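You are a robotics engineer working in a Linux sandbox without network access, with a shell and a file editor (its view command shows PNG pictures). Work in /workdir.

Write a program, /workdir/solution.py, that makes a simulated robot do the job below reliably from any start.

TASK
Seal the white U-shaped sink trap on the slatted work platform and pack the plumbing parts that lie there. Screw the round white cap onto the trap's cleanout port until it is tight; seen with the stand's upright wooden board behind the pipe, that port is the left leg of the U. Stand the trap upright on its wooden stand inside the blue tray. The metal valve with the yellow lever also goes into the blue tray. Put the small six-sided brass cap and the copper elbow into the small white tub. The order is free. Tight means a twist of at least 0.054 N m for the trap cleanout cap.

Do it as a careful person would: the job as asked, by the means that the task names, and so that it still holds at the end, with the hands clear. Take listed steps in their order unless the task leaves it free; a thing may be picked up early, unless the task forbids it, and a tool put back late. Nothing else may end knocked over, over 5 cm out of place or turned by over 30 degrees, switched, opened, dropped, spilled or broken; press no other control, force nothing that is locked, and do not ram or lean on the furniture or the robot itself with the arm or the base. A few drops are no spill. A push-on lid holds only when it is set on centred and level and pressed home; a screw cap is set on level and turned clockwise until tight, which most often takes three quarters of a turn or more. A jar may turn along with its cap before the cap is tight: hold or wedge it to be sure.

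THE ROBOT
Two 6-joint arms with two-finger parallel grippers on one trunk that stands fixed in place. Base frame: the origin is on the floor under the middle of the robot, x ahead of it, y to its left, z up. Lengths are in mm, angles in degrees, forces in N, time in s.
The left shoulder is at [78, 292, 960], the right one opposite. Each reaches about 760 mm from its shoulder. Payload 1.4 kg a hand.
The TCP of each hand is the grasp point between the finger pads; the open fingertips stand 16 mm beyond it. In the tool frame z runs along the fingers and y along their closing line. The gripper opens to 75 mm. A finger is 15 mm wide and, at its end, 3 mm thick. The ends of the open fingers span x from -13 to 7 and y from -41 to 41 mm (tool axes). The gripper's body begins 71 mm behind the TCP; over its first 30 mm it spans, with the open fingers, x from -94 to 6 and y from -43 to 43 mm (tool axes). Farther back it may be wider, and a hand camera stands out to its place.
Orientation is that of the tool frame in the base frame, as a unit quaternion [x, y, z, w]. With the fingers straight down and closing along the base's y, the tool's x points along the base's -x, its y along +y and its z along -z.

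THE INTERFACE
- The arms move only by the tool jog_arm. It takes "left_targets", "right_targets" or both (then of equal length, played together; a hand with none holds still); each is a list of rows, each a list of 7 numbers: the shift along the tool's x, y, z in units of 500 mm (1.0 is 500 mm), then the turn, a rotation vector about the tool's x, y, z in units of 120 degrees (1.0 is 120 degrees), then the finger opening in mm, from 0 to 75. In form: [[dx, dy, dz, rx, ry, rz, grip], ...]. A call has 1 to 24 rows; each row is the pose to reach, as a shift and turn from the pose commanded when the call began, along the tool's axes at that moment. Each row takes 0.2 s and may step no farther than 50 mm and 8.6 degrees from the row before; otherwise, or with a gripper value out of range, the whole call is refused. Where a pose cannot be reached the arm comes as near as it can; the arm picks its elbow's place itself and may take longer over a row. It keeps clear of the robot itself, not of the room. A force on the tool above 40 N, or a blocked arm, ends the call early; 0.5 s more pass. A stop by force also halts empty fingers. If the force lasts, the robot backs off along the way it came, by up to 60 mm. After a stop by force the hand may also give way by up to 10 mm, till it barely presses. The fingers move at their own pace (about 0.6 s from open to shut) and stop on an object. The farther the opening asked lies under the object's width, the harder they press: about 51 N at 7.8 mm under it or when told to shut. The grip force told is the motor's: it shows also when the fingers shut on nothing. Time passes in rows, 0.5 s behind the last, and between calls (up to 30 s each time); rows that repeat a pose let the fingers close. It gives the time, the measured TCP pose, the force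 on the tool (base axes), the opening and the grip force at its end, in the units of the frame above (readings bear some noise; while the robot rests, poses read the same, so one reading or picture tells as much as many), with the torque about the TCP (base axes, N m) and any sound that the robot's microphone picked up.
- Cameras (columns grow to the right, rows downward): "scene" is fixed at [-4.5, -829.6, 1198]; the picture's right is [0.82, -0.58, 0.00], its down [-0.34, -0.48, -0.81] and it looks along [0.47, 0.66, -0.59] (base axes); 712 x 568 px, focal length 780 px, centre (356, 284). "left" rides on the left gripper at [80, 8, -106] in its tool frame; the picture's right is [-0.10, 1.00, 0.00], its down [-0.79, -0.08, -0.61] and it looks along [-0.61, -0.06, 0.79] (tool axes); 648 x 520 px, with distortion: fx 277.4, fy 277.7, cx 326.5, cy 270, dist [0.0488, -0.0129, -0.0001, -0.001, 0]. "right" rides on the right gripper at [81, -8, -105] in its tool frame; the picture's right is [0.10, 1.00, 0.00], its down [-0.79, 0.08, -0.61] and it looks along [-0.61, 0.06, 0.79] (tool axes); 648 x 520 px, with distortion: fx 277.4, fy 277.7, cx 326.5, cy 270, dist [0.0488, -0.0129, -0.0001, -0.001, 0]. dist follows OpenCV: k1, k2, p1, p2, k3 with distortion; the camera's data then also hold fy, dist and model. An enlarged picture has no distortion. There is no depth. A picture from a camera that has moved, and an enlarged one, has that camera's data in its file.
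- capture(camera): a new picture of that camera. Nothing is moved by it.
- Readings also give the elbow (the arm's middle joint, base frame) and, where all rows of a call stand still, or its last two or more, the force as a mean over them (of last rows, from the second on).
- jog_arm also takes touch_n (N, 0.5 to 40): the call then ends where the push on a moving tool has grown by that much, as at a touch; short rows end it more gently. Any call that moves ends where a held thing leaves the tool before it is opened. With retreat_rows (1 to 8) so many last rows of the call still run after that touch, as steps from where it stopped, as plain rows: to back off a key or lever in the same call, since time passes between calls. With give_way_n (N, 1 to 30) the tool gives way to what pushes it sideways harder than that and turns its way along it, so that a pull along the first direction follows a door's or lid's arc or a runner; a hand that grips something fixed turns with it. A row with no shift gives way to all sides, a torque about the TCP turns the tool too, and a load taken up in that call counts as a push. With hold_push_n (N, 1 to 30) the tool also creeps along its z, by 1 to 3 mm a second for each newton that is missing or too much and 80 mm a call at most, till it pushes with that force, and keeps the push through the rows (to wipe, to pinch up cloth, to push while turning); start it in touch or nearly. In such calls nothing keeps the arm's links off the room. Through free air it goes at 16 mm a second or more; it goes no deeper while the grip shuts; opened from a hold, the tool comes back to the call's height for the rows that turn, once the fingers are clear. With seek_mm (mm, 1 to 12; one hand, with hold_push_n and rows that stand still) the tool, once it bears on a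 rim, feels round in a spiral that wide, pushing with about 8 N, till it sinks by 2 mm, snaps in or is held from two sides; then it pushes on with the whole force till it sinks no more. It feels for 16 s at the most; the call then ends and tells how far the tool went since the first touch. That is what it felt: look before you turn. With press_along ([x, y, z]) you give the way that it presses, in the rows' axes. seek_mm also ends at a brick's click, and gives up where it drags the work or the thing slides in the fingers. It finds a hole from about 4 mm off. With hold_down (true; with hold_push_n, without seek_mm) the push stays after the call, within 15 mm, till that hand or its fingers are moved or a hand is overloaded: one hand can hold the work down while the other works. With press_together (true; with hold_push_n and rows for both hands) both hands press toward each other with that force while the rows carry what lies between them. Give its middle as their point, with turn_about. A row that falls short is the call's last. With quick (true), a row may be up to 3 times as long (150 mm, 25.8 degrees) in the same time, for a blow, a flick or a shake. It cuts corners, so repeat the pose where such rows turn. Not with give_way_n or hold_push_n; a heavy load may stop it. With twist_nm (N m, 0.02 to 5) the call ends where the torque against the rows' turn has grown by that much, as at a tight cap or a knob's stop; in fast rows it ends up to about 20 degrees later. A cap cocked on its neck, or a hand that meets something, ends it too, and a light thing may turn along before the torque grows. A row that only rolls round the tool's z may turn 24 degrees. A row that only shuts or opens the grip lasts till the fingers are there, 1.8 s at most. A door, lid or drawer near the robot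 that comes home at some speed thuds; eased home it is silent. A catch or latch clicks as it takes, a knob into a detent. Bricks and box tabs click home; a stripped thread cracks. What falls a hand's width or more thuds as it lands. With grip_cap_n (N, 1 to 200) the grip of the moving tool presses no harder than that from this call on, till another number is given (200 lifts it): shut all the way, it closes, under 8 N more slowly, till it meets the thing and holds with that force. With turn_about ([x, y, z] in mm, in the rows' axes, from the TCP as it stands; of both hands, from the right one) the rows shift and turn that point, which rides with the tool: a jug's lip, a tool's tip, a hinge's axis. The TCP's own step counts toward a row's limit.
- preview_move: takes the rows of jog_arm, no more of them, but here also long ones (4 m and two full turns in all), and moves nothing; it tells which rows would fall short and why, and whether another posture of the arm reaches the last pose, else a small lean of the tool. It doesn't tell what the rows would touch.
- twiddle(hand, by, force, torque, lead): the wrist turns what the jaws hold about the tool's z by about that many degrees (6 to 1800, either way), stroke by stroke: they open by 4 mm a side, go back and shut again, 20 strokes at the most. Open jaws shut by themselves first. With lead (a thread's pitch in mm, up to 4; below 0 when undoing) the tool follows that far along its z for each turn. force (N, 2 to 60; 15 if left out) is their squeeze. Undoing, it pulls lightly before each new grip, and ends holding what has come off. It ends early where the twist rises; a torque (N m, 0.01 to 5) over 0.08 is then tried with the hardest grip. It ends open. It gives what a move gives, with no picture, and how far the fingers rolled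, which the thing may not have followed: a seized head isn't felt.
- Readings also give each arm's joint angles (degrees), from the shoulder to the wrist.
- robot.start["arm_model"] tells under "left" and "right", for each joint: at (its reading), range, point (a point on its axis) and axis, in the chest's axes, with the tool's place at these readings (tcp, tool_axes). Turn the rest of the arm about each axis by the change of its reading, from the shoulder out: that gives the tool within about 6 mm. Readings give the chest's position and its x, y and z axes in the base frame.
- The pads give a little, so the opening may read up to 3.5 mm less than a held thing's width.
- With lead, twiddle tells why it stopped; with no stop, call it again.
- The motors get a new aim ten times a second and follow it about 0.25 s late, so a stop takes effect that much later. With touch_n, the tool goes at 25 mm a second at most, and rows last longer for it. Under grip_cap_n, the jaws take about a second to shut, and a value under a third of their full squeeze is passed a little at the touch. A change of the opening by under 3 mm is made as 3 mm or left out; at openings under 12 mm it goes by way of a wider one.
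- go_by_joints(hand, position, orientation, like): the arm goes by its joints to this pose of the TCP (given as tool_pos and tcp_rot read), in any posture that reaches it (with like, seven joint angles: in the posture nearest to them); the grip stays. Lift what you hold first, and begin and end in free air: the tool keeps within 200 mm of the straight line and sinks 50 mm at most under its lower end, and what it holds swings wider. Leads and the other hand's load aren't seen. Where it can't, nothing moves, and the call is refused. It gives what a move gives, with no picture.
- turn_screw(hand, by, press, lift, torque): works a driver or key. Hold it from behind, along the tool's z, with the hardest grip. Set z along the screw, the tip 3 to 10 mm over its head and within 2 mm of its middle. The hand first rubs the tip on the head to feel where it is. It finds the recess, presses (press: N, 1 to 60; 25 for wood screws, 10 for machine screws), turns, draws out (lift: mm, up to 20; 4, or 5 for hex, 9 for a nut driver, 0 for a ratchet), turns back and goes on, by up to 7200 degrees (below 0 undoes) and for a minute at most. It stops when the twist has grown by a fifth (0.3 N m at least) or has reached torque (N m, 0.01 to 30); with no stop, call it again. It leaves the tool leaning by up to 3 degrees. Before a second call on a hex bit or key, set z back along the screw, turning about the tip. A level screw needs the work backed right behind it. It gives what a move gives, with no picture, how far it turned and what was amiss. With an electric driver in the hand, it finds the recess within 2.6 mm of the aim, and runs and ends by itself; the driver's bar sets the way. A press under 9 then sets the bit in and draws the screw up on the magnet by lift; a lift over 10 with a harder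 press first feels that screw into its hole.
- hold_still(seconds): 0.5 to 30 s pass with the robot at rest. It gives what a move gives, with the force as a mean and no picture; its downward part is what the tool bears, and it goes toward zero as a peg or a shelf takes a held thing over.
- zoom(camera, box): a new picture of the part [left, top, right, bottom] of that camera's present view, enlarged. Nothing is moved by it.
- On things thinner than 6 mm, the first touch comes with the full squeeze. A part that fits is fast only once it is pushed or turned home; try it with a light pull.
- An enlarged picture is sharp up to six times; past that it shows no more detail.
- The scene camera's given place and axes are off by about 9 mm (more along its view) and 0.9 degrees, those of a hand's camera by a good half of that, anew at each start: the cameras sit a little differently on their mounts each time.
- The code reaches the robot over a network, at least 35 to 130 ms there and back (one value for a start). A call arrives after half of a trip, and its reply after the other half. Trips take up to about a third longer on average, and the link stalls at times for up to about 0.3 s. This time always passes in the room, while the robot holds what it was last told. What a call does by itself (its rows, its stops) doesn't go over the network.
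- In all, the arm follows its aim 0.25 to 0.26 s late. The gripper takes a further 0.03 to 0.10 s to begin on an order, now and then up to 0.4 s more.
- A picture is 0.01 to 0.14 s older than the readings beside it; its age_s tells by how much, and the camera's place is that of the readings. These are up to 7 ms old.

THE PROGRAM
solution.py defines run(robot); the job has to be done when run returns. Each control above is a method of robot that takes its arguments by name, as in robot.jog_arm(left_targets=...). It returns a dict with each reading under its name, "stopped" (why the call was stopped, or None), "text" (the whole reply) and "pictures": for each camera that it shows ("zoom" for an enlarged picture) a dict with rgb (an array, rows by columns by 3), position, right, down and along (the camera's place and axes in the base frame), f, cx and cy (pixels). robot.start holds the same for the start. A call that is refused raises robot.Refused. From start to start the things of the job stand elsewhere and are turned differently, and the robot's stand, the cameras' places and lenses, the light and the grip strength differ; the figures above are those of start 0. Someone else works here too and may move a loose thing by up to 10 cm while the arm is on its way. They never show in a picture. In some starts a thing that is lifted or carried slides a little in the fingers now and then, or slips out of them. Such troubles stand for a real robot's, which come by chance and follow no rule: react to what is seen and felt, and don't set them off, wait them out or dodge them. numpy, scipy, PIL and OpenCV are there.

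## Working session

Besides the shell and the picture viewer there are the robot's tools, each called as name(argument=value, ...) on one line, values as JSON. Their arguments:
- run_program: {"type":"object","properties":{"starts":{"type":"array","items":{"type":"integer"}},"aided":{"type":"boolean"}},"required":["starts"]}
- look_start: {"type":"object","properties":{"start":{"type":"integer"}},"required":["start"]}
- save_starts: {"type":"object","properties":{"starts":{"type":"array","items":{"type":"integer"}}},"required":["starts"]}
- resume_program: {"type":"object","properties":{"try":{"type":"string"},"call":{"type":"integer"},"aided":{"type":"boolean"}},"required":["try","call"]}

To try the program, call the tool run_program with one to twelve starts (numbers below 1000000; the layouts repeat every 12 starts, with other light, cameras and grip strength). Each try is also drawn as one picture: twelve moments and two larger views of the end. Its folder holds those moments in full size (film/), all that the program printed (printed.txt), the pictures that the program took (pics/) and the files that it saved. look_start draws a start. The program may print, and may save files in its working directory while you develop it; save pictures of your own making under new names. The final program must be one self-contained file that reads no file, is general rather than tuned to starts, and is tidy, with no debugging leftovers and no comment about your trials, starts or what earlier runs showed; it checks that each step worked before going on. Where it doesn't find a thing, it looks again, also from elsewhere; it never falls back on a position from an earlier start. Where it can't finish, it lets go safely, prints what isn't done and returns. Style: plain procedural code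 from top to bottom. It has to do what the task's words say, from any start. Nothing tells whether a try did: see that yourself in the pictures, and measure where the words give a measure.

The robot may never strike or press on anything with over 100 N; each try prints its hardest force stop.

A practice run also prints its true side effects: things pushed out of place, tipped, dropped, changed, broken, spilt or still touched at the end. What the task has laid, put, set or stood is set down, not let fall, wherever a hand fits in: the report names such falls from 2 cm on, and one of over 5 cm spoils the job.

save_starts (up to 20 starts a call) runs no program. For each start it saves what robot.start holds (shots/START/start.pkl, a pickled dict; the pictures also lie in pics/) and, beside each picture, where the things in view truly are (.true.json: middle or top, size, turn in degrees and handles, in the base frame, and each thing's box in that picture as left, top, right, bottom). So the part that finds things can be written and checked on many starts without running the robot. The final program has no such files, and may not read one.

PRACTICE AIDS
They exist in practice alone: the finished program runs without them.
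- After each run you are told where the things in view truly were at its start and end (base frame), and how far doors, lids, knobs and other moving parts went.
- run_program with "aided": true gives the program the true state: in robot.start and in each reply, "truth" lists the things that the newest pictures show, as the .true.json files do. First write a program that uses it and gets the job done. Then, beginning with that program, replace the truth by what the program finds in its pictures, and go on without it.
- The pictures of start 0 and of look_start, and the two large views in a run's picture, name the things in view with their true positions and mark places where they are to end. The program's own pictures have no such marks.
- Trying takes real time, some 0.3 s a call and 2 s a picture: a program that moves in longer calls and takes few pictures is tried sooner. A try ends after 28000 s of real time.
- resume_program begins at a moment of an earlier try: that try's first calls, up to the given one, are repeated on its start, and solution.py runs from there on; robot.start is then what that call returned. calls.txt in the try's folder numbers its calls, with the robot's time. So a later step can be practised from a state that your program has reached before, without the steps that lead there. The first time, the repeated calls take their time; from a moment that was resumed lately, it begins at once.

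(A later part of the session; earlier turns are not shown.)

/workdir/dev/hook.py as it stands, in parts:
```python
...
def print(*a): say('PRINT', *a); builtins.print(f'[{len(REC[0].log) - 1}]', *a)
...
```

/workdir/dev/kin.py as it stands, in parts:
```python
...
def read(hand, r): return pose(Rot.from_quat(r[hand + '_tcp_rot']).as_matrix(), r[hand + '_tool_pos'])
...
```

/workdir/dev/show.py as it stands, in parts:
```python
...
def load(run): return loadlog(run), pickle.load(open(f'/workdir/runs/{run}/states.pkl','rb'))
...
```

run_program(starts=[136,137,138,139,140,141,142,143,144,145,146,147])

```text
start 136: the program ran to its end; ended at 3147 s after 1207 calls; force stops 0; side effects: copper elbow on the floor; copper elbow was dropped, not set down; picture: runs/051_start136/film.png
truly, at the start (base frame, mm): sink trap middle [499.0, -101.0, 565.0], turned -102.0 degrees; parts tray top [425.0, -307.0, 503.0], turned 3.0 degrees; brass test cap middle [508.0, 75.0, 510.0], turned 35.0 degrees; small white tub middle [556.0, 376.0, 525.0], turned -149.0 degrees; copper elbow middle [443.0, 380.0, 512.0], turned 140.0 degrees; ball valve middle [639.0, 58.0, 522.0], turned 179.0 degrees; parts tray middle [425.0, -307.0, 530.0], turned 3.0 degrees; trap cleanout cap middle [420.0, 30.0, 509.0], turned 0.0 degrees; ball valve lever middle [624.0, 58.0, 548.0], turned to -0.0 degrees (shut 90.0, open 0.0); work platform middle [503.0, -51.0, 460.0], turned 90.0 degrees
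truly, at the end (base frame, mm): sink trap middle [389.0, -297.0, 569.0], turned 2.0 degrees; parts tray top [425.0, -307.0, 503.0], turned 3.0 degrees; brass test cap middle [508.0, 75.0, 510.0], turned 35.0 degrees; small white tub middle [556.0, 376.0, 525.0], turned -149.0 degrees; copper elbow middle [369.0, 757.0, 12.0], turned -118.0 degrees; ball valve middle [492.0, -312.0, 526.0], turned -101.0 degrees; parts tray middle [425.0, -307.0, 530.0], turned 3.0 degrees; trap cleanout cap middle [382.0, -297.0, 643.0], turned -178.0 degrees; ball valve lever middle [490.0, -326.0, 552.0], turned to 0.0 degrees (shut 90.0, open 0.0)
truly, parts that move: ball valve lever turns from 90 (shut) to 0 (open) degrees: -0 at the start, -0 to -0 on the way, 0 at the end; work platform far legs turns from 0 (shut) to 104 (open) degrees: -0 at the start, -0 to -0 on the way, -0 at the end; inner pantry tall right door turns from 0 (shut) to 95 (open) degrees: 0 at the start, 0 to 0 on the way, 0 at the end
Trouble: the elbow has slipped out
Trouble: the elbow is not found
Trouble: the elbow is not found
Trouble: the elbow is not found
Trouble: the elbow is not found
Trouble: the elbow is not found
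Trouble: the elbow is not found
Trouble: the elbow is not found
Trouble: the elbow is not found
Trouble: the elbow is not found
Trouble: the elbow is not found
Trouble: the elbow is not found
Trouble: the elbow is not found
Trouble: the elbow is not found
Trouble: the elbow is not found
Trouble: the elbow is not found
Trouble: the elbow is not found
Trouble: the elbow is not found
Trouble: the elbow is not found
Trouble: the elbow is not found
Not done: small parts into the tub

start 137: the program ran to its end; ended at 476 s after 223 calls; force stops 0; side effects: none; picture: runs/051_start137/film.png
truly, at the start (base frame, mm): sink trap middle [595.0, -106.0, 565.0], turned 110.0 degrees; parts tray top [466.0, -370.0, 503.0], turned 117.0 degrees; brass test cap middle [359.0, 85.0, 510.0], turned 110.0 degrees; small white tub middle [618.0, 257.0, 525.0], turned -114.0 degrees; copper elbow middle [376.0, 165.0, 512.0], turned -124.0 degrees; ball valve middle [523.0, 100.0, 522.0], turned -137.0 degrees; parts tray middle [466.0, -370.0, 530.0], turned 117.0 degrees; ball valve lever middle [512.0, 90.0, 548.0], turned to 0.0 degrees (shut 90.0, open 0.0); trap cleanout cap middle [420.0, 30.0, 509.0], turned 0.0 degrees; work platform middle [503.0, -51.0, 460.0], turned 90.0 degrees
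truly, at the end (base frame, mm): sink trap middle [457.0, -351.0, 569.0], turned -63.0 degrees; parts tray top [466.0, -370.0, 503.0], turned 116.0 degrees; brass test cap middle [633.0, 278.0, 514.0], turned -130.0 degrees; small white tub middle [617.0, 257.0, 525.0], turned -114.0 degrees; copper elbow middle [606.0, 246.0, 516.0], turned 136.0 degrees; ball valve middle [506.0, -431.0, 526.0], turned -167.0 degrees; parts tray middle [466.0, -370.0, 530.0], turned 116.0 degrees; trap cleanout cap middle [454.0, -344.0, 643.0], turned -94.0 degrees; ball valve lever middle [492.0, -434.0, 552.0], turned to 0.0 degrees (shut 90.0, open 0.0)
truly, parts that move: ball valve lever turns from 90 (shut) to 0 (open) degrees: 0 at the start, 0 to 0 on the way, 0 at the end; work platform far legs turns from 0 (shut) to 104 (open) degrees: -0 at the start, -0 to -0 on the way, -0 at the end; inner pantry tall left door turns from 0 (shut) to 95 (open) degrees: 0 at the start, 0 to 0 on the way, 0 at the end; inner pantry tall right door turns from 0 (shut) to 95 (open) degrees: 0 at the start, 0 to 0 on the way, 0 at the end; work platform near legs turns from 0 (shut) to 104 (open) degrees: -0 at the start, -0 to -0 on the way, -0 at the end; outer pantry tall left door turns from 0 (shut) to 95 (open) degrees: 0 at the start, 0 to 0 on the way, 0 at the end
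All done, with 0.20 N m on the cap.

start 138: the program ran to its end; ended at 627 s after 313 calls; force stops 0; side effects: none; picture: runs/051_start138/film.png
truly, at the start (base frame, mm): sink trap middle [514.0, -152.0, 565.0], turned 117.0 degrees; parts tray top [518.0, -398.0, 503.0], turned 172.0 degrees; brass test cap middle [510.0, 91.0, 510.0], turned 110.0 degrees; small white tub middle [526.0, 272.0, 525.0], turned 33.0 degrees; copper elbow middle [371.0, 230.0, 512.0], turned -153.0 degrees; ball valve middle [634.0, 32.0, 522.0], turned -2.0 degrees; parts tray middle [518.0, -398.0, 530.0], turned 172.0 degrees; trap cleanout cap middle [420.0, 30.0, 509.0], turned 0.0 degrees; work platform middle [503.0, -51.0, 460.0], turned 90.0 degrees; ball valve lever middle [649.0, 31.0, 548.0], turned to 0.0 degrees (shut 90.0, open 0.0)
truly, at the end (base frame, mm): sink trap middle [533.0, -414.0, 569.0], turned 172.0 degrees; parts tray top [516.0, -398.0, 503.0], turned 172.0 degrees; brass test cap middle [540.0, 292.0, 514.0], turned -69.0 degrees; small white tub middle [526.0, 272.0, 525.0], turned 33.0 degrees; copper elbow middle [513.0, 263.0, 516.0], turned 122.0 degrees; ball valve middle [440.0, -373.0, 526.0], turned -97.0 degrees; parts tray middle [516.0, -398.0, 530.0], turned 172.0 degrees; ball valve lever middle [438.0, -388.0, 552.0], turned to 0.0 degrees (shut 90.0, open 0.0); trap cleanout cap middle [540.0, -415.0, 643.0], turned -143.0 degrees
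truly, parts that move: ball valve lever turns from 90 (shut) to 0 (open) degrees: 0 at the start, 0 to 0 on the way, 0 at the end; work platform far legs turns from 0 (shut) to 104 (open) degrees: -0 at the start, -0 to -0 on the way, -0 at the end; inner pantry tall right door turns from 0 (shut) to 95 (open) degrees: 0 at the start, 0 to 0 on the way, 0 at the end; work platform near legs turns from 0 (shut) to 104 (open) degrees: -0 at the start, -0 to -0 on the way, -0 at the end
Trouble: the brass cap has slipped out
All done, with 0.15 N m on the cap.

start 139: the program ran to its end; ended at 499 s after 226 calls; force stops 0; side effects: none; picture: runs/051_start139/film.png
truly, at the start (base frame, mm): sink trap middle [463.0, -151.0, 565.0], turned -106.0 degrees; parts tray top [644.0, -340.0, 503.0], turned 179.0 degrees; brass test cap middle [511.0, 80.0, 510.0], turned 71.0 degrees; small white tub middle [631.0, 307.0, 525.0], turned 31.0 degrees; copper elbow middle [485.0, 183.0, 512.0], turned 54.0 degrees; ball valve middle [663.0, 61.0, 522.0], turned -121.0 degrees; parts tray middle [644.0, -340.0, 530.0], turned 179.0 degrees; trap cleanout cap middle [470.0, -20.0, 509.0], turned 0.0 degrees; work platform middle [553.0, -101.0, 460.0], turned 90.0 degrees; ball valve lever middle [655.0, 48.0, 548.0], turned to 0.0 degrees (shut 90.0, open 0.0)
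truly, at the end (base frame, mm): sink trap middle [677.0, -342.0, 569.0], turned 179.0 degrees; parts tray top [641.0, -339.0, 503.0], turned 179.0 degrees; brass test cap middle [597.0, 303.0, 514.0], turned 152.0 degrees; small white tub middle [627.0, 308.0, 525.0], turned 30.0 degrees; copper elbow middle [633.0, 324.0, 516.0], turned 23.0 degrees; ball valve middle [568.0, -322.0, 526.0], turned -124.0 degrees; parts tray middle [641.0, -339.0, 530.0], turned 179.0 degrees; ball valve lever middle [559.0, -335.0, 552.0], turned to 0.0 degrees (shut 90.0, open 0.0)
truly, parts that move: ball valve lever turns from 90 (shut) to 0 (open) degrees: 0 at the start, 0 to 0 on the way, 0 at the end; work platform far legs turns from 0 (shut) to 104 (open) degrees: -0 at the start, -0 to -0 on the way, -0 at the end; inner pantry tall left door turns from 0 (shut) to 95 (open) degrees: 0 at the start, 0 to 0 on the way, 0 at the end; inner pantry tall right door turns from 0 (shut) to 95 (open) degrees: 0 at the start, 0 to 0 on the way, 0 at the end; outer pantry tall left door turns from 0 (shut) to 95 (open) degrees: 0 at the start, 0 to 0 on the way, 0 at the end; outer pantry tall right door turns from 0 (shut) to 95 (open) degrees: 0 at the start, 0 to 0 on the way, 0 at the end
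All done, with 0.15 N m on the cap.

start 140: the program ran to its end; ended at 516 s after 243 calls; force stops 0; side effects: none; picture: runs/051_start140/film.png
truly, at the start (base frame, mm): sink trap middle [501.0, -59.0, 565.0], turned -76.0 degrees; parts tray top [556.0, -377.0, 503.0], turned 115.0 degrees; brass test cap middle [362.0, 195.0, 510.0], turned -170.0 degrees; small white tub middle [555.0, 302.0, 525.0], turned -110.0 degrees; copper elbow middle [444.0, 212.0, 512.0], turned -148.0 degrees; ball valve middle [583.0, 105.0, 522.0], turned 32.0 degrees; parts tray middle [556.0, -377.0, 530.0], turned 115.0 degrees; trap cleanout cap middle [420.0, 80.0, 509.0], turned 0.0 degrees; ball valve lever middle [596.0, 113.0, 548.0], turned to 0.0 degrees (shut 90.0, open 0.0); work platform middle [503.0, -1.0, 460.0], turned 90.0 degrees
truly, at the end (base frame, mm): sink trap middle [551.0, -358.0, 569.0], turned -66.0 degrees; brass test cap middle [554.0, 327.0, 514.0], turned -110.0 degrees; small white tub middle [555.0, 302.0, 525.0], turned -110.0 degrees; copper elbow middle [541.0, 290.0, 516.0], turned 160.0 degrees; ball valve middle [578.0, -452.0, 526.0], turned 10.0 degrees; parts tray middle [556.0, -377.0, 530.0], turned 115.0 degrees; trap cleanout cap middle [548.0, -351.0, 643.0], turned 69.0 degrees; ball valve lever middle [592.0, -449.0, 552.0], turned to 0.0 degrees (shut 90.0, open 0.0)
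truly, parts that move: ball valve lever turns from 90 (shut) to 0 (open) degrees: 0 at the start, 0 to 0 on the way, 0 at the end; work platform far legs turns from 0 (shut) to 104 (open) degrees: -0 at the start, -0 to -0 on the way, -0 at the end; work platform near legs turns from 0 (shut) to 104 (open) degrees: -0 at the start, -0 to -0 on the way, -0 at the end; outer pantry tall right door turns from 0 (shut) to 95 (open) degrees: 0 at the start, 0 to 0 on the way, 0 at the end
All done, with 0.13 N m on the cap.

start 141: the program ran to its end; ended at 447 s after 209 calls; force stops 0; side effects: none; picture: runs/051_start141/film.png
truly, at the start (base frame, mm): sink trap middle [550.0, -98.0, 565.0], turned 65.0 degrees; parts tray top [428.0, -443.0, 503.0], turned 73.0 degrees; brass test cap middle [412.0, 53.0, 510.0], turned 144.0 degrees; small white tub middle [488.0, 199.0, 525.0], turned 89.0 degrees; copper elbow middle [406.0, 175.0, 512.0], turned -5.0 degrees; ball valve middle [489.0, 100.0, 522.0], turned -176.0 degrees; parts tray middle [428.0, -443.0, 530.0], turned 73.0 degrees; ball valve lever middle [474.0, 99.0, 548.0], turned to 0.0 degrees (shut 90.0, open 0.0); work platform middle [503.0, -101.0, 460.0], turned 90.0 degrees; trap cleanout cap middle [420.0, -20.0, 509.0], turned 0.0 degrees
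truly, at the end (base frame, mm): sink trap middle [442.0, -419.0, 569.0], turned -107.0 degrees; parts tray top [428.0, -443.0, 503.0], turned 73.0 degrees; brass test cap middle [484.0, 177.0, 514.0], turned -32.0 degrees; small white tub middle [488.0, 199.0, 525.0], turned 89.0 degrees; copper elbow middle [494.0, 218.0, 516.0], turned -1.0 degrees; ball valve middle [417.0, -513.0, 526.0], turned 148.0 degrees; parts tray middle [428.0, -443.0, 530.0], turned 73.0 degrees; trap cleanout cap middle [444.0, -412.0, 643.0], turned 118.0 degrees; ball valve lever middle [405.0, -505.0, 552.0], turned to 0.0 degrees (shut 90.0, open 0.0)
truly, parts that move: ball valve lever turns from 90 (shut) to 0 (open) degrees: 0 at the start, 0 to 0 on the way, 0 at the end; work platform far legs turns from 0 (shut) to 104 (open) degrees: -0 at the start, -0 to -0 on the way, -0 at the end; work platform near legs turns from 0 (shut) to 104 (open) degrees: -0 at the start, -0 to -0 on the way, -0 at the end
All done, with 0.09 N m on the cap.

start 142: the program ran to its end; ended at 512 s after 241 calls; force stops 0; side effects: none; picture: runs/051_start142/film.png
truly, at the start (base frame, mm): sink trap middle [511.0, -105.0, 565.0], turned 42.0 degrees; parts tray top [536.0, -336.0, 503.0], turned 8.0 degrees; brass test cap middle [304.0, 196.0, 510.0], turned -27.0 degrees; small white tub middle [413.0, 278.0, 525.0], turned -27.0 degrees; copper elbow middle [375.0, 108.0, 512.0], turned -129.0 degrees; ball valve middle [563.0, 92.0, 522.0], turned -157.0 degrees; parts tray middle [536.0, -336.0, 530.0], turned 8.0 degrees; ball valve lever middle [549.0, 86.0, 548.0], turned to -0.0 degrees (shut 90.0, open 0.0); trap cleanout cap middle [370.0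, -20.0, 509.0], turned 0.0 degrees; work platform middle [453.0, -101.0, 460.0], turned 90.0 degrees
truly, at the end (base frame, mm): sink trap middle [567.0, -330.0, 569.0], turned 22.0 degrees; parts tray top [536.0, -336.0, 503.0], turned 7.0 degrees; brass test cap middle [427.0, 270.0, 514.0], turned 32.0 degrees; small white tub middle [413.0, 278.0, 525.0], turned -27.0 degrees; copper elbow middle [391.0, 280.0, 516.0], turned 61.0 degrees; ball valve middle [463.0, -349.0, 526.0], turned 113.0 degrees; parts tray middle [536.0, -336.0, 530.0], turned 7.0 degrees; ball valve lever middle [457.0, -335.0, 552.0], turned to 0.0 degrees (shut 90.0, open 0.0); trap cleanout cap middle [560.0, -332.0, 643.0], turned 113.0 degrees
truly, parts that move: ball valve lever turns from 90 (shut) to 0 (open) degrees: -0 at the start, -0 to -0 on the way, 0 at the end; work platform far legs turns from 0 (shut) to 104 (open) degrees: -0 at the start, -0 to -0 on the way, -0 at the end; inner pantry tall right door turns from 0 (shut) to 95 (open) degrees: 0 at the start, 0 to 0 on the way, 0 at the end; inner pantry tall left door turns from 0 (shut) to 95 (open) degrees: 0 at the start, 0 to 0 on the way, 0 at the end; outer pantry tall left door turns from 0 (shut) to 95 (open) degrees: 0 at the start, 0 to 0 on the way, 0 at the end
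Trouble: the trap has slipped out
All done, with 0.11 N m on the cap.

start 143: the program ran to its end; ended at 599 s after 281 calls; force stops 0; side effects: none; picture: runs/051_start143/film.png
truly, at the start (base frame, mm): sink trap middle [385.0, -116.0, 565.0], turned -12.0 degrees; parts tray top [479.0, -328.0, 503.0], turned 13.0 degrees; brass test cap middle [305.0, 124.0, 510.0], turned -97.0 degrees; small white tub middle [345.0, 264.0, 525.0], turned 0.0 degrees; copper elbow middle [335.0, 377.0, 513.0], turned 46.0 degrees; ball valve middle [549.0, 153.0, 522.0], turned 98.0 degrees; parts tray middle [479.0, -328.0, 530.0], turned 13.0 degrees; ball valve lever middle [547.0, 168.0, 548.0], turned to 0.0 degrees (shut 90.0, open 0.0); trap cleanout cap middle [370.0, 30.0, 509.0], turned 0.0 degrees; work platform middle [453.0, -51.0, 460.0], turned 90.0 degrees
truly, at the end (base frame, mm): sink trap middle [509.0, -330.0, 569.0], turned -167.0 degrees; parts tray top [479.0, -328.0, 503.0], turned 13.0 degrees; brass test cap middle [319.0, 264.0, 514.0], turned -120.0 degrees; small white tub middle [345.0, 264.0, 525.0], turned 0.0 degrees; copper elbow middle [363.0, 262.0, 516.0], turned -90.0 degrees; ball valve middle [410.0, -340.0, 526.0], turned -93.0 degrees; parts tray middle [479.0, -328.0, 530.0], turned 13.0 degrees; ball valve lever middle [410.0, -355.0, 552.0], turned to 0.0 degrees (shut 90.0, open 0.0); trap cleanout cap middle [516.0, -328.0, 643.0], turned 58.0 degrees
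truly, parts that move: ball valve lever turns from 90 (shut) to 0 (open) degrees: 0 at the start, 0 to 0 on the way, 0 at the end; work platform far legs turns from 0 (shut) to 104 (open) degrees: -0 at the start, -0 to -0 on the way, -0 at the end; inner pantry tall right door turns from 0 (shut) to 95 (open) degrees: 0 at the start, 0 to 0 on the way, 0 at the end; outer pantry tall left door turns from 0 (shut) to 95 (open) degrees: 0 at the start, 0 to 0 on the way, 0 at the end
Trouble: the elbow has slipped out
Trouble: the brass cap has slipped out
All done, with 0.11 N m on the cap.

start 144: the program ran to its end; ended at 607 s after 306 calls; force stops 0; side effects: none; picture: runs/051_start144/film.png
truly, at the start (base frame, mm): sink trap middle [451.0, -105.0, 565.0], turned -79.0 degrees; parts tray top [581.0, -391.0, 503.0], turned -78.0 degrees; brass test cap middle [356.0, 226.0, 510.0], turned 83.0 degrees; small white tub middle [636.0, 260.0, 525.0], turned 179.0 degrees; copper elbow middle [371.0, 144.0, 512.0], turned -54.0 degrees; ball valve middle [564.0, 124.0, 522.0], turned -19.0 degrees; parts tray middle [581.0, -391.0, 530.0], turned -78.0 degrees; ball valve lever middle [578.0, 119.0, 548.0], turned to 0.0 degrees (shut 90.0, open 0.0); work platform middle [503.0, -51.0, 460.0], turned 90.0 degrees; trap cleanout cap middle [420.0, 30.0, 509.0], turned 0.0 degrees
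truly, at the end (base frame, mm): sink trap middle [570.0, -365.0, 569.0], turned -78.0 degrees; parts tray top [581.0, -391.0, 503.0], turned -78.0 degrees; brass test cap middle [660.0, 261.0, 514.0], turned 180.0 degrees; small white tub middle [633.0, 261.0, 525.0], turned 179.0 degrees; copper elbow middle [622.0, 272.0, 516.0], turned -97.0 degrees; ball valve middle [594.0, -466.0, 526.0], turned -180.0 degrees; parts tray middle [581.0, -391.0, 530.0], turned -78.0 degrees; trap cleanout cap middle [568.0, -358.0, 643.0], turned 97.0 degrees; ball valve lever middle [579.0, -466.0, 552.0], turned to 0.0 degrees (shut 90.0, open 0.0)
truly, parts that move: ball valve lever turns from 90 (shut) to 0 (open) degrees: 0 at the start, 0 to 0 on the way, 0 at the end; work platform far legs turns from 0 (shut) to 104 (open) degrees: -0 at the start, -0 to -0 on the way, -0 at the end; inner pantry tall left door turns from 0 (shut) to 95 (open) degrees: 0 at the start, 0 to 0 on the way, 0 at the end; inner pantry tall right door turns from 0 (shut) to 95 (open) degrees: 0 at the start, 0 to 0 on the way, 0 at the end; outer pantry tall left door turns from 0 (shut) to 95 (open) degrees: 0 at the start, 0 to 0 on the way, 0 at the end; work platform near legs turns from 0 (shut) to 104 (open) degrees: -0 at the start, -0 to -0 on the way, -0 at the end; outer pantry tall right door turns from 0 (shut) to 95 (open) degrees: 0 at the start, 0 to 0 on the way, 0 at the end
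Trouble: the elbow has slipped out
All done, with 0.17 N m on the cap.

start 145: the program ran to its end; ended at 475 s after 230 calls; force stops 0; side effects: none; picture: runs/051_start145/film.png
truly, at the start (base frame, mm): sink trap middle [541.0, -108.0, 565.0], turned -69.0 degrees; parts tray top [583.0, -265.0, 503.0], turned -178.0 degrees; brass test cap middle [452.0, 134.0, 510.0], turned -178.0 degrees; small white tub middle [594.0, 250.0, 525.0], turned 141.0 degrees; copper elbow middle [469.0, 357.0, 513.0], turned -169.0 degrees; ball valve middle [565.0, 50.0, 522.0], turned 56.0 degrees; parts tray middle [583.0, -265.0, 530.0], turned -178.0 degrees; trap cleanout cap middle [420.0, 30.0, 509.0], turned 0.0 degrees; work platform middle [503.0, -51.0, 460.0], turned 90.0 degrees; ball valve lever middle [573.0, 62.0, 548.0], turned to 0.0 degrees (shut 90.0, open 0.0)
truly, at the end (base frame, mm): sink trap middle [616.0, -255.0, 569.0], turned 2.0 degrees; parts tray top [583.0, -265.0, 503.0], turned -178.0 degrees; brass test cap middle [612.0, 226.0, 514.0], turned 138.0 degrees; small white tub middle [594.0, 250.0, 525.0], turned 141.0 degrees; copper elbow middle [582.0, 262.0, 516.0], turned -39.0 degrees; ball valve middle [516.0, -247.0, 526.0], turned 91.0 degrees; parts tray middle [583.0, -265.0, 530.0], turned -178.0 degrees; ball valve lever middle [516.0, -232.0, 552.0], turned to 0.0 degrees (shut 90.0, open 0.0); trap cleanout cap middle [609.0, -255.0, 643.0], turned -178.0 degrees
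truly, parts that move: ball valve lever turns from 90 (shut) to 0 (open) degrees: 0 at the start, 0 to 0 on the way, 0 at the end; work platform far legs turns from 0 (shut) to 104 (open) degrees: -0 at the start, -0 to -0 on the way, -0 at the end; inner pantry tall left door turns from 0 (shut) to 95 (open) degrees: 0 at the start, 0 to 0 on the way, 0 at the end; outer pantry tall left door turns from 0 (shut) to 95 (open) degrees: 0 at the start, 0 to 0 on the way, 0 at the end
All done, with 0.16 N m on the cap.

start 146: the program ran to its end; ended at 641 s after 308 calls; force stops 0; side effects: none; picture: runs/051_start146/film.png
truly, at the start (base frame, mm): sink trap middle [568.0, -11.0, 565.0], turned 150.0 degrees; parts tray top [472.0, -216.0, 503.0], turned -170.0 degrees; brass test cap middle [544.0, 198.0, 510.0], turned 82.0 degrees; small white tub middle [583.0, 405.0, 525.0], turned 108.0 degrees; copper elbow middle [444.0, 351.0, 512.0], turned -161.0 degrees; ball valve middle [526.0, 130.0, 522.0], turned -18.0 degrees; parts tray middle [472.0, -216.0, 530.0], turned -170.0 degrees; trap cleanout cap middle [420.0, 80.0, 509.0], turned 0.0 degrees; ball valve lever middle [540.0, 125.0, 548.0], turned to 0.0 degrees (shut 90.0, open 0.0); work platform middle [503.0, -1.0, 460.0], turned 90.0 degrees
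truly, at the end (base frame, mm): sink trap middle [509.0, -222.0, 569.0], turned -170.0 degrees; parts tray top [472.0, -216.0, 503.0], turned -170.0 degrees; brass test cap middle [559.0, 418.0, 514.0], turned 139.0 degrees; small white tub middle [583.0, 406.0, 525.0], turned 107.0 degrees; copper elbow middle [593.0, 391.0, 516.0], turned -165.0 degrees; ball valve middle [404.0, -210.0, 526.0], turned 101.0 degrees; parts tray middle [472.0, -216.0, 530.0], turned -170.0 degrees; trap cleanout cap middle [516.0, -221.0, 643.0], turned -132.0 degrees; ball valve lever middle [401.0, -195.0, 552.0], turned to 0.0 degrees (shut 90.0, open 0.0)
truly, parts that move: ball valve lever turns from 90 (shut) to 0 (open) degrees: 0 at the start, 0 to 0 on the way, 0 at the end; work platform far legs turns from 0 (shut) to 104 (open) degrees: -0 at the start, -0 to -0 on the way, -0 at the end; slim return base door turns from 0 (shut) to 105 (open) degrees: 0 at the start, 0 to 0 on the way, 0 at the end; inner pantry tall left door turns from 0 (shut) to 95 (open) degrees: 0 at the start, 0 to 0 on the way, 0 at the end; inner pantry tall right door turns from 0 (shut) to 95 (open) degrees: 0 at the start, 0 to 0 on the way, 0 at the end
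Trouble: the trap has slipped out
All done, with 0.13 N m on the cap.

start 147: the program ran to its end; ended at 529 s after 235 calls; force stops 0; side effects: none; picture: runs/051_start147/film.png
truly, at the start (base frame, mm): sink trap middle [425.0, -57.0, 565.0], turned -98.0 degrees; parts tray top [554.0, -365.0, 503.0], turned -18.0 degrees; brass test cap middle [436.0, 229.0, 510.0], turned -55.0 degrees; small white tub middle [561.0, 353.0, 525.0], turned -30.0 degrees; copper elbow middle [369.0, 318.0, 512.0], turned 41.0 degrees; ball valve middle [589.0, 174.0, 522.0], turned -167.0 degrees; parts tray middle [554.0, -365.0, 530.0], turned -18.0 degrees; trap cleanout cap middle [420.0, 80.0, 509.0], turned 0.0 degrees; ball valve lever middle [575.0, 171.0, 548.0], turned to 0.0 degrees (shut 90.0, open 0.0); work platform middle [503.0, -1.0, 460.0], turned 90.0 degrees
truly, at the end (base frame, mm): sink trap middle [575.0, -379.0, 569.0], turned 161.0 degrees; parts tray top [554.0, -365.0, 503.0], turned -18.0 degrees; brass test cap middle [578.0, 342.0, 514.0], turned -90.0 degrees; small white tub middle [561.0, 353.0, 525.0], turned -30.0 degrees; copper elbow middle [537.0, 357.0, 516.0], turned -15.0 degrees; ball valve middle [479.0, -319.0, 526.0], turned -95.0 degrees; parts tray middle [554.0, -365.0, 530.0], turned -18.0 degrees; ball valve lever middle [477.0, -333.0, 552.0], turned to 0.0 degrees (shut 90.0, open 0.0); trap cleanout cap middle [582.0, -381.0, 643.0], turned 169.0 degrees
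truly, parts that move: ball valve lever turns from 90 (shut) to 0 (open) degrees: 0 at the start, 0 to 0 on the way, 0 at the end; work platform far legs turns from 0 (shut) to 104 (open) degrees: -0 at the start, -0 to -0 on the way, -0 at the end; inner pantry tall left door turns from 0 (shut) to 95 (open) degrees: 0 at the start, 0 to 0 on the way, 0 at the end; inner pantry tall right door turns from 0 (shut) to 95 (open) degrees: 0 at the start, 0 to 0 on the way, 0 at the end; outer pantry tall right door turns from 0 (shut) to 95 (open) degrees: 0 at the start, 0 to 0 on the way, 0 at the end
All done, with 0.26 N m on the cap.
```

```bash
cd /workdir; cmp solution.py dev/solution_v10.py && echo same; head -60 runs/051_start136/calls.txt | tr '\n' ';'; echo; ls runs/051_start136/pics | grep png | head -24 | tr '\n' ' '; ls runs/051_start136/film; cat dev/mont.py
```

```text
same
1 0.8 s go_by_joints;2 2.0 s jog_arm;3 2.9 s go_by_joints;4 2.9 s capture;5 6.3 s jog_arm;6 6.3 s capture;7 13.2 s jog_arm;8 13.2 s capture;9 20.3 s jog_arm;10 21.0 s go_by_joints;11 22.2 s jog_arm;12 23.1 s go_by_joints;13 23.2 s capture;14 26.0 s jog_arm;15 26.0 s capture;16 30.7 s jog_arm;17 30.8 s capture;18 36.3 s jog_arm;19 40.2 s jog_arm;20 40.3 s capture;21 45.5 s jog_arm;22 45.5 s capture;23 55.7 s jog_arm;24 60.6 s jog_arm;25 62.8 s jog_arm;26 62.9 s capture;27 65.0 s jog_arm;28 67.3 s jog_arm;29 68.7 s jog_arm;30 70.4 s jog_arm;31 72.2 s jog_arm;32 73.2 s jog_arm;33 74.0 s go_by_joints;34 75.1 s jog_arm;35 76.5 s jog_arm;36 78.8 s jog_arm;37 81.1 s jog_arm;38 81.2 s capture;39 84.3 s jog_arm;40 84.4 s capture;41 88.9 s jog_arm;42 88.9 s capture;43 93.5 s jog_arm;44 98.5 s jog_arm;45 98.6 s capture;46 104.4 s jog_arm;47 109.1 s jog_arm;48 109.1 s capture;49 114.4 s jog_arm;50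 118.3 s jog_arm;51 118.3 s capture;52 123.2 s jog_arm;53 126.8 s jog_arm;54 126.8 s capture;55 131.2 s jog_arm;56 134.7 s jog_arm;57 134.8 s capture;58 139.4 s jog_arm;59 139.5 s capture;60 145.2 s jog_arm;
000_left.png 000_right.png 000_scene.png 004_right.png 007_right.png 010_right.png 016_left.png 019_left.png 021_left.png 025_left.png 028_left.png 034_left.png 049_left.png 051_left.png 054_left.png 058_right.png 062_left.png 066_right.png 070_left.png 074_right.png 077_right.png 081_left.png 085_right.png 089_left.png 00_0s.png
01_63s.png
02_159s.png
03_258s.png
04_412s.png
05_800s.png
06_992s.png
07_1360s.png
08_1679s.png
09_2078s.png
10_2841s.png
11_3147s.png
import sys
from PIL import Image, ImageDraw
def mont(files, out, cols=3, scale=1.0, label=True):
    ims=[Image.open(f).convert('RGB') if isinstance(f,str) else Image.fromarray(f) for f in files]
    w=int(max(i.width for i in ims)*scale); h=int(max(i.height for i in ims)*scale)
    rows=(len(ims)+cols-1)//cols
    W=Image.new('RGB',(w*min(cols,len(ims)),h*rows))
    for k,i in enumerate(ims):
        i=i.resize((int(i.width*scale),int(i.height*scale)),Image.LANCZOS)
        if label and isinstance(files[k],str): ImageDraw.Draw(i).text((3,3),'/'.join(files[k].split('/')[-3:]),fill=(255,255,0))
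        W.paste(i,((k%cols)*w,(k//cols)*h))
    W.save(out)
if __name__=='__main__':
    mont(sys.argv[4:],sys.argv[1],int(sys.argv[2]),float(sys.argv[3]))
```

View /workdir/runs/051_start136/film.png

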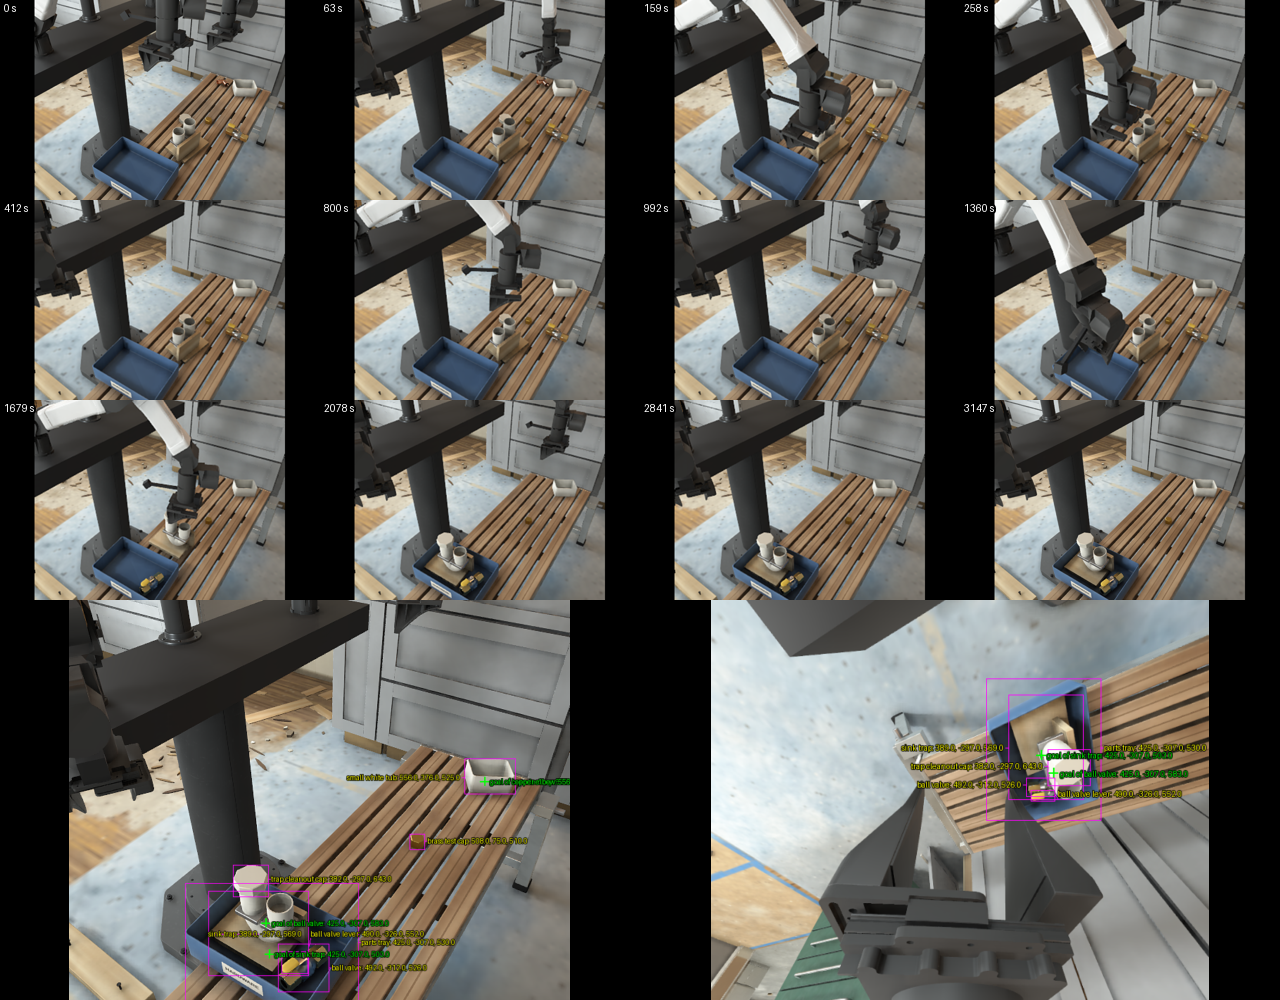

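View /workdir/runs/051_start139/film.png

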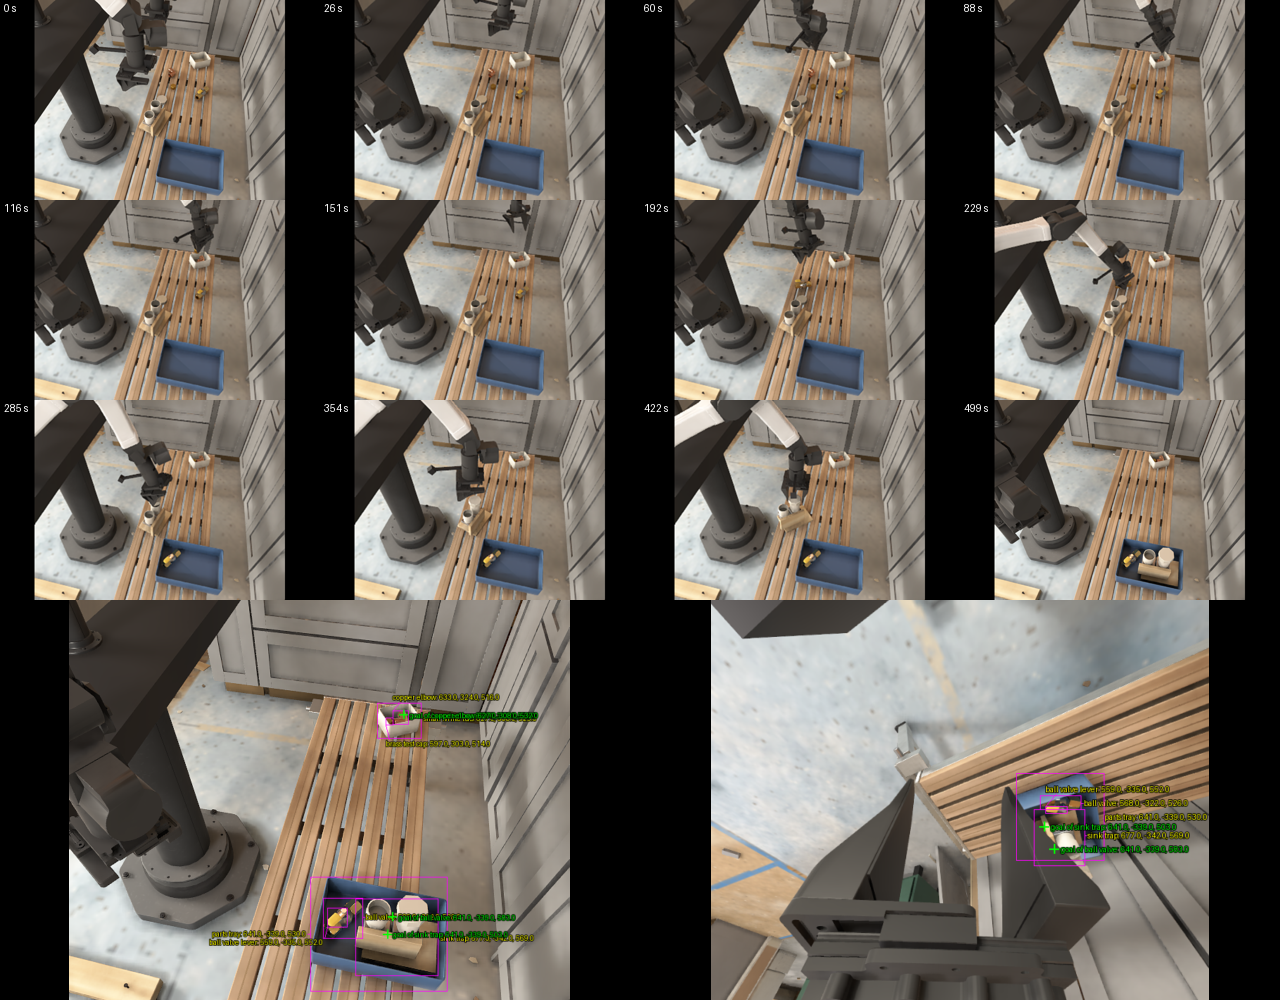

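```bash
cd /workdir; p=runs/051_start136/pics; python dev/mont.py m.png 2 1.0 $p/025_left.png $p/028_left.png $p/034_left.png $p/049_left.png
```

```text
(no output)
```

View /workdir/m.png

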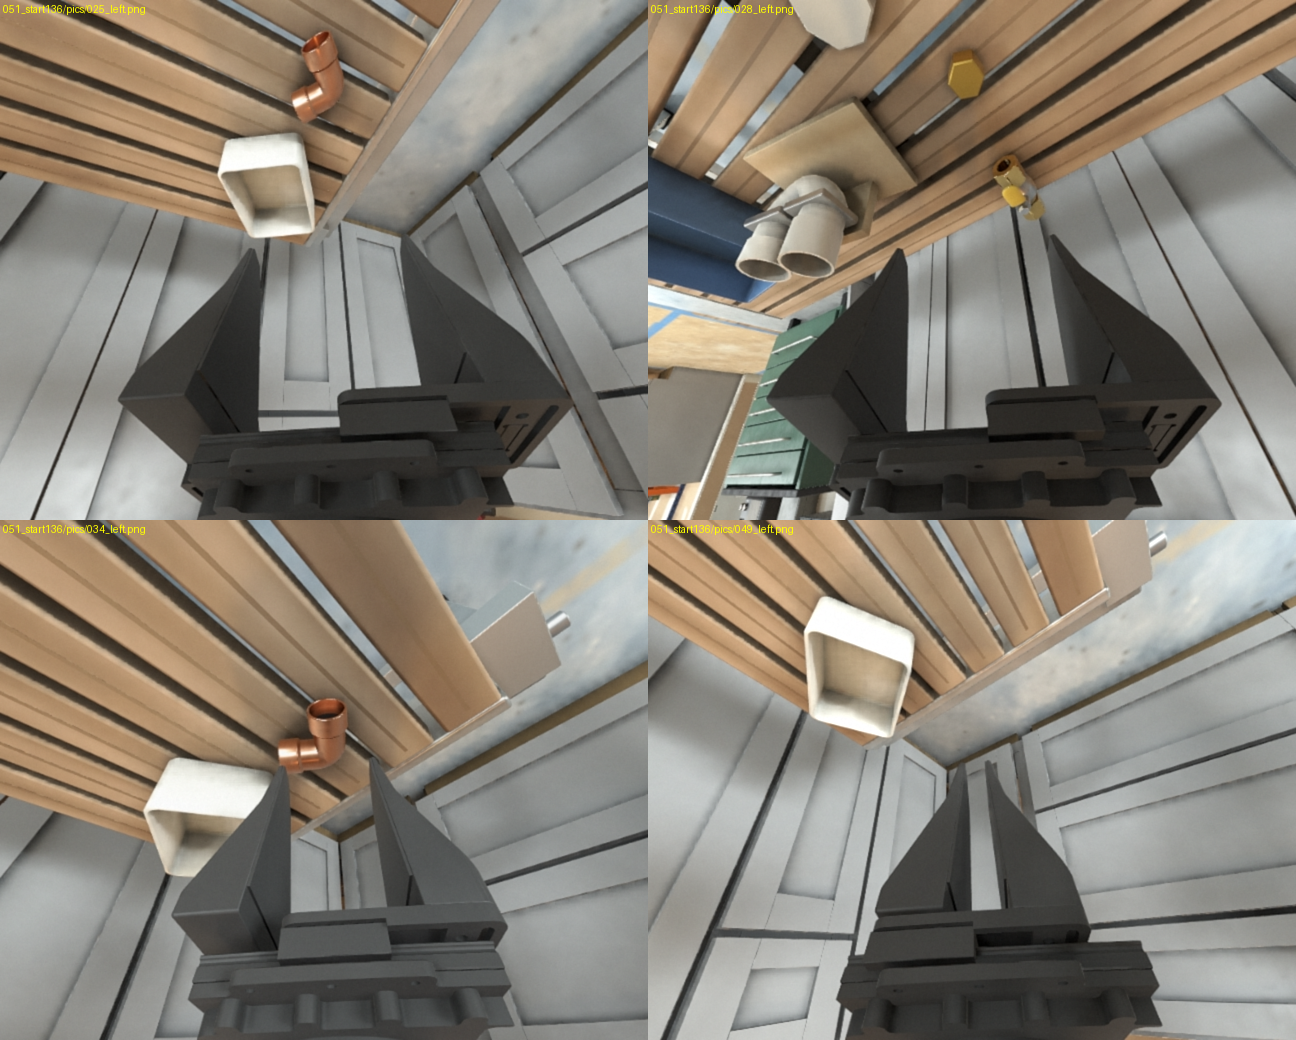

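```bash
cd /workdir; cat > dev/slips.py <<'EOF'
# where slipped things came to rest, from the hand's place at the stop (aided logs)
import glob,pickle,re,sys,numpy as np
from scipy.spatial.transform import Rotation as R
TN = {'trap': 'sink trap', 'valve': 'ball valve', 'elbow': 'copper elbow', 'white cap': 'trap cleanout cap', 'brass cap': 'brass test cap'}
np.set_printoptions(precision=0,suppress=True,linewidth=200)
def where(r,name):
    for t in r.get('truth') or []:
        if t['name']==TN[name] and any('middle' in k or 'cent' in k for k in t): return np.array([t[k] for k in t if 'middle' in k or 'cent' in k][0],float)
for f in sorted(glob.glob('runs/*/notes.txt')):
    if len(sys.argv)>1 and not any(a in f for a in sys.argv[1:]): continue
    notes=open(f).read()
    hits=re.findall(r'\[(\d+) \d+s\] PRINT Trouble: the (.*) has slipped out',notes)
    if not hits: continue
    log=pickle.load(open(f.replace('notes.txt','log.pkl'),'rb'))
    for i,name in hits:
        i=int(i); call,kw,r=log[i]; hand=list(kw)[0].split('_')[0]
        if hand not in('left','right'): continue
        tcp=np.array(r[hand+'_tool_pos']); z=R.from_quat(r[hand+'_tcp_rot']).as_matrix()[:,2]
        after=[where(q[2],name) for q in log[i+2:i+14] if isinstance(q[2],dict)]
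        after=[a for a in after if a is not None]
        if not after: print(f.split('/')[1],name,'no truth'); continue
        d=after[0]-tcp; u=z[:2]/max(np.linalg.norm(z[:2]),1e-6)
        print(f.split('/')[1],i,name,'height',round(tcp[2]-500),'tilt',round(np.degrees(np.arccos(-z[2]))),'along',round(d[:2]@u),'across',round(u[0]*d[1]-u[1]*d[0]),'open',r[hand+'_opening'],'|',str(r['stopped'])[:50])
EOF
python -c "
import pickle; l=pickle.load(open('runs/050_start127/log.pkl','rb')); print(l[0][2]['truth'][0])"; python dev/slips.py
```

```text
{'name': 'sink trap', 'centre': [463.0, -151.0, 565.0], 'size': [155.0, 100.0, 130.0], 'yaw': -106.0, 'tilt': 0, 'foot_top_z': [500.0, 630.0]}
034_start72 35 elbow height 84 tilt 33 along -85 across -15 open 0.0 | stopped in row 5 (left hand): the held thing left 
034_start73 152 trap height 155 tilt 29 along -18 across -6 open 0.0 | stopped in row 5 (right hand): the held thing left
034_start77 27 elbow height 98 tilt 39 along 21 across -6 open 0.0 | stopped in row 5 (left hand): the held thing left 
034_start77 68 brass cap height 96 tilt 40 along 17 across 15 open 0.0 | stopped in row 4 (left hand): the held thing left 
034_start77 114 valve height 180 tilt 50 along 33 across 31 open 0.0 | stopped in row 7 (right hand): the held thing left
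036_start101 72 valve height 173 tilt 49 along -15 across 29 open 0.0 | stopped in row 7 (right hand): the held thing left
038_start101 32 brass cap height 86 tilt 16 along 10 across -5 open 0.0 | stopped in row 11 (left hand): the held thing left
038_start101 93 brass cap height 97 tilt 34 along 26 across -61 open 0.0 | stopped in row 8 (left hand): the held thing left 
```

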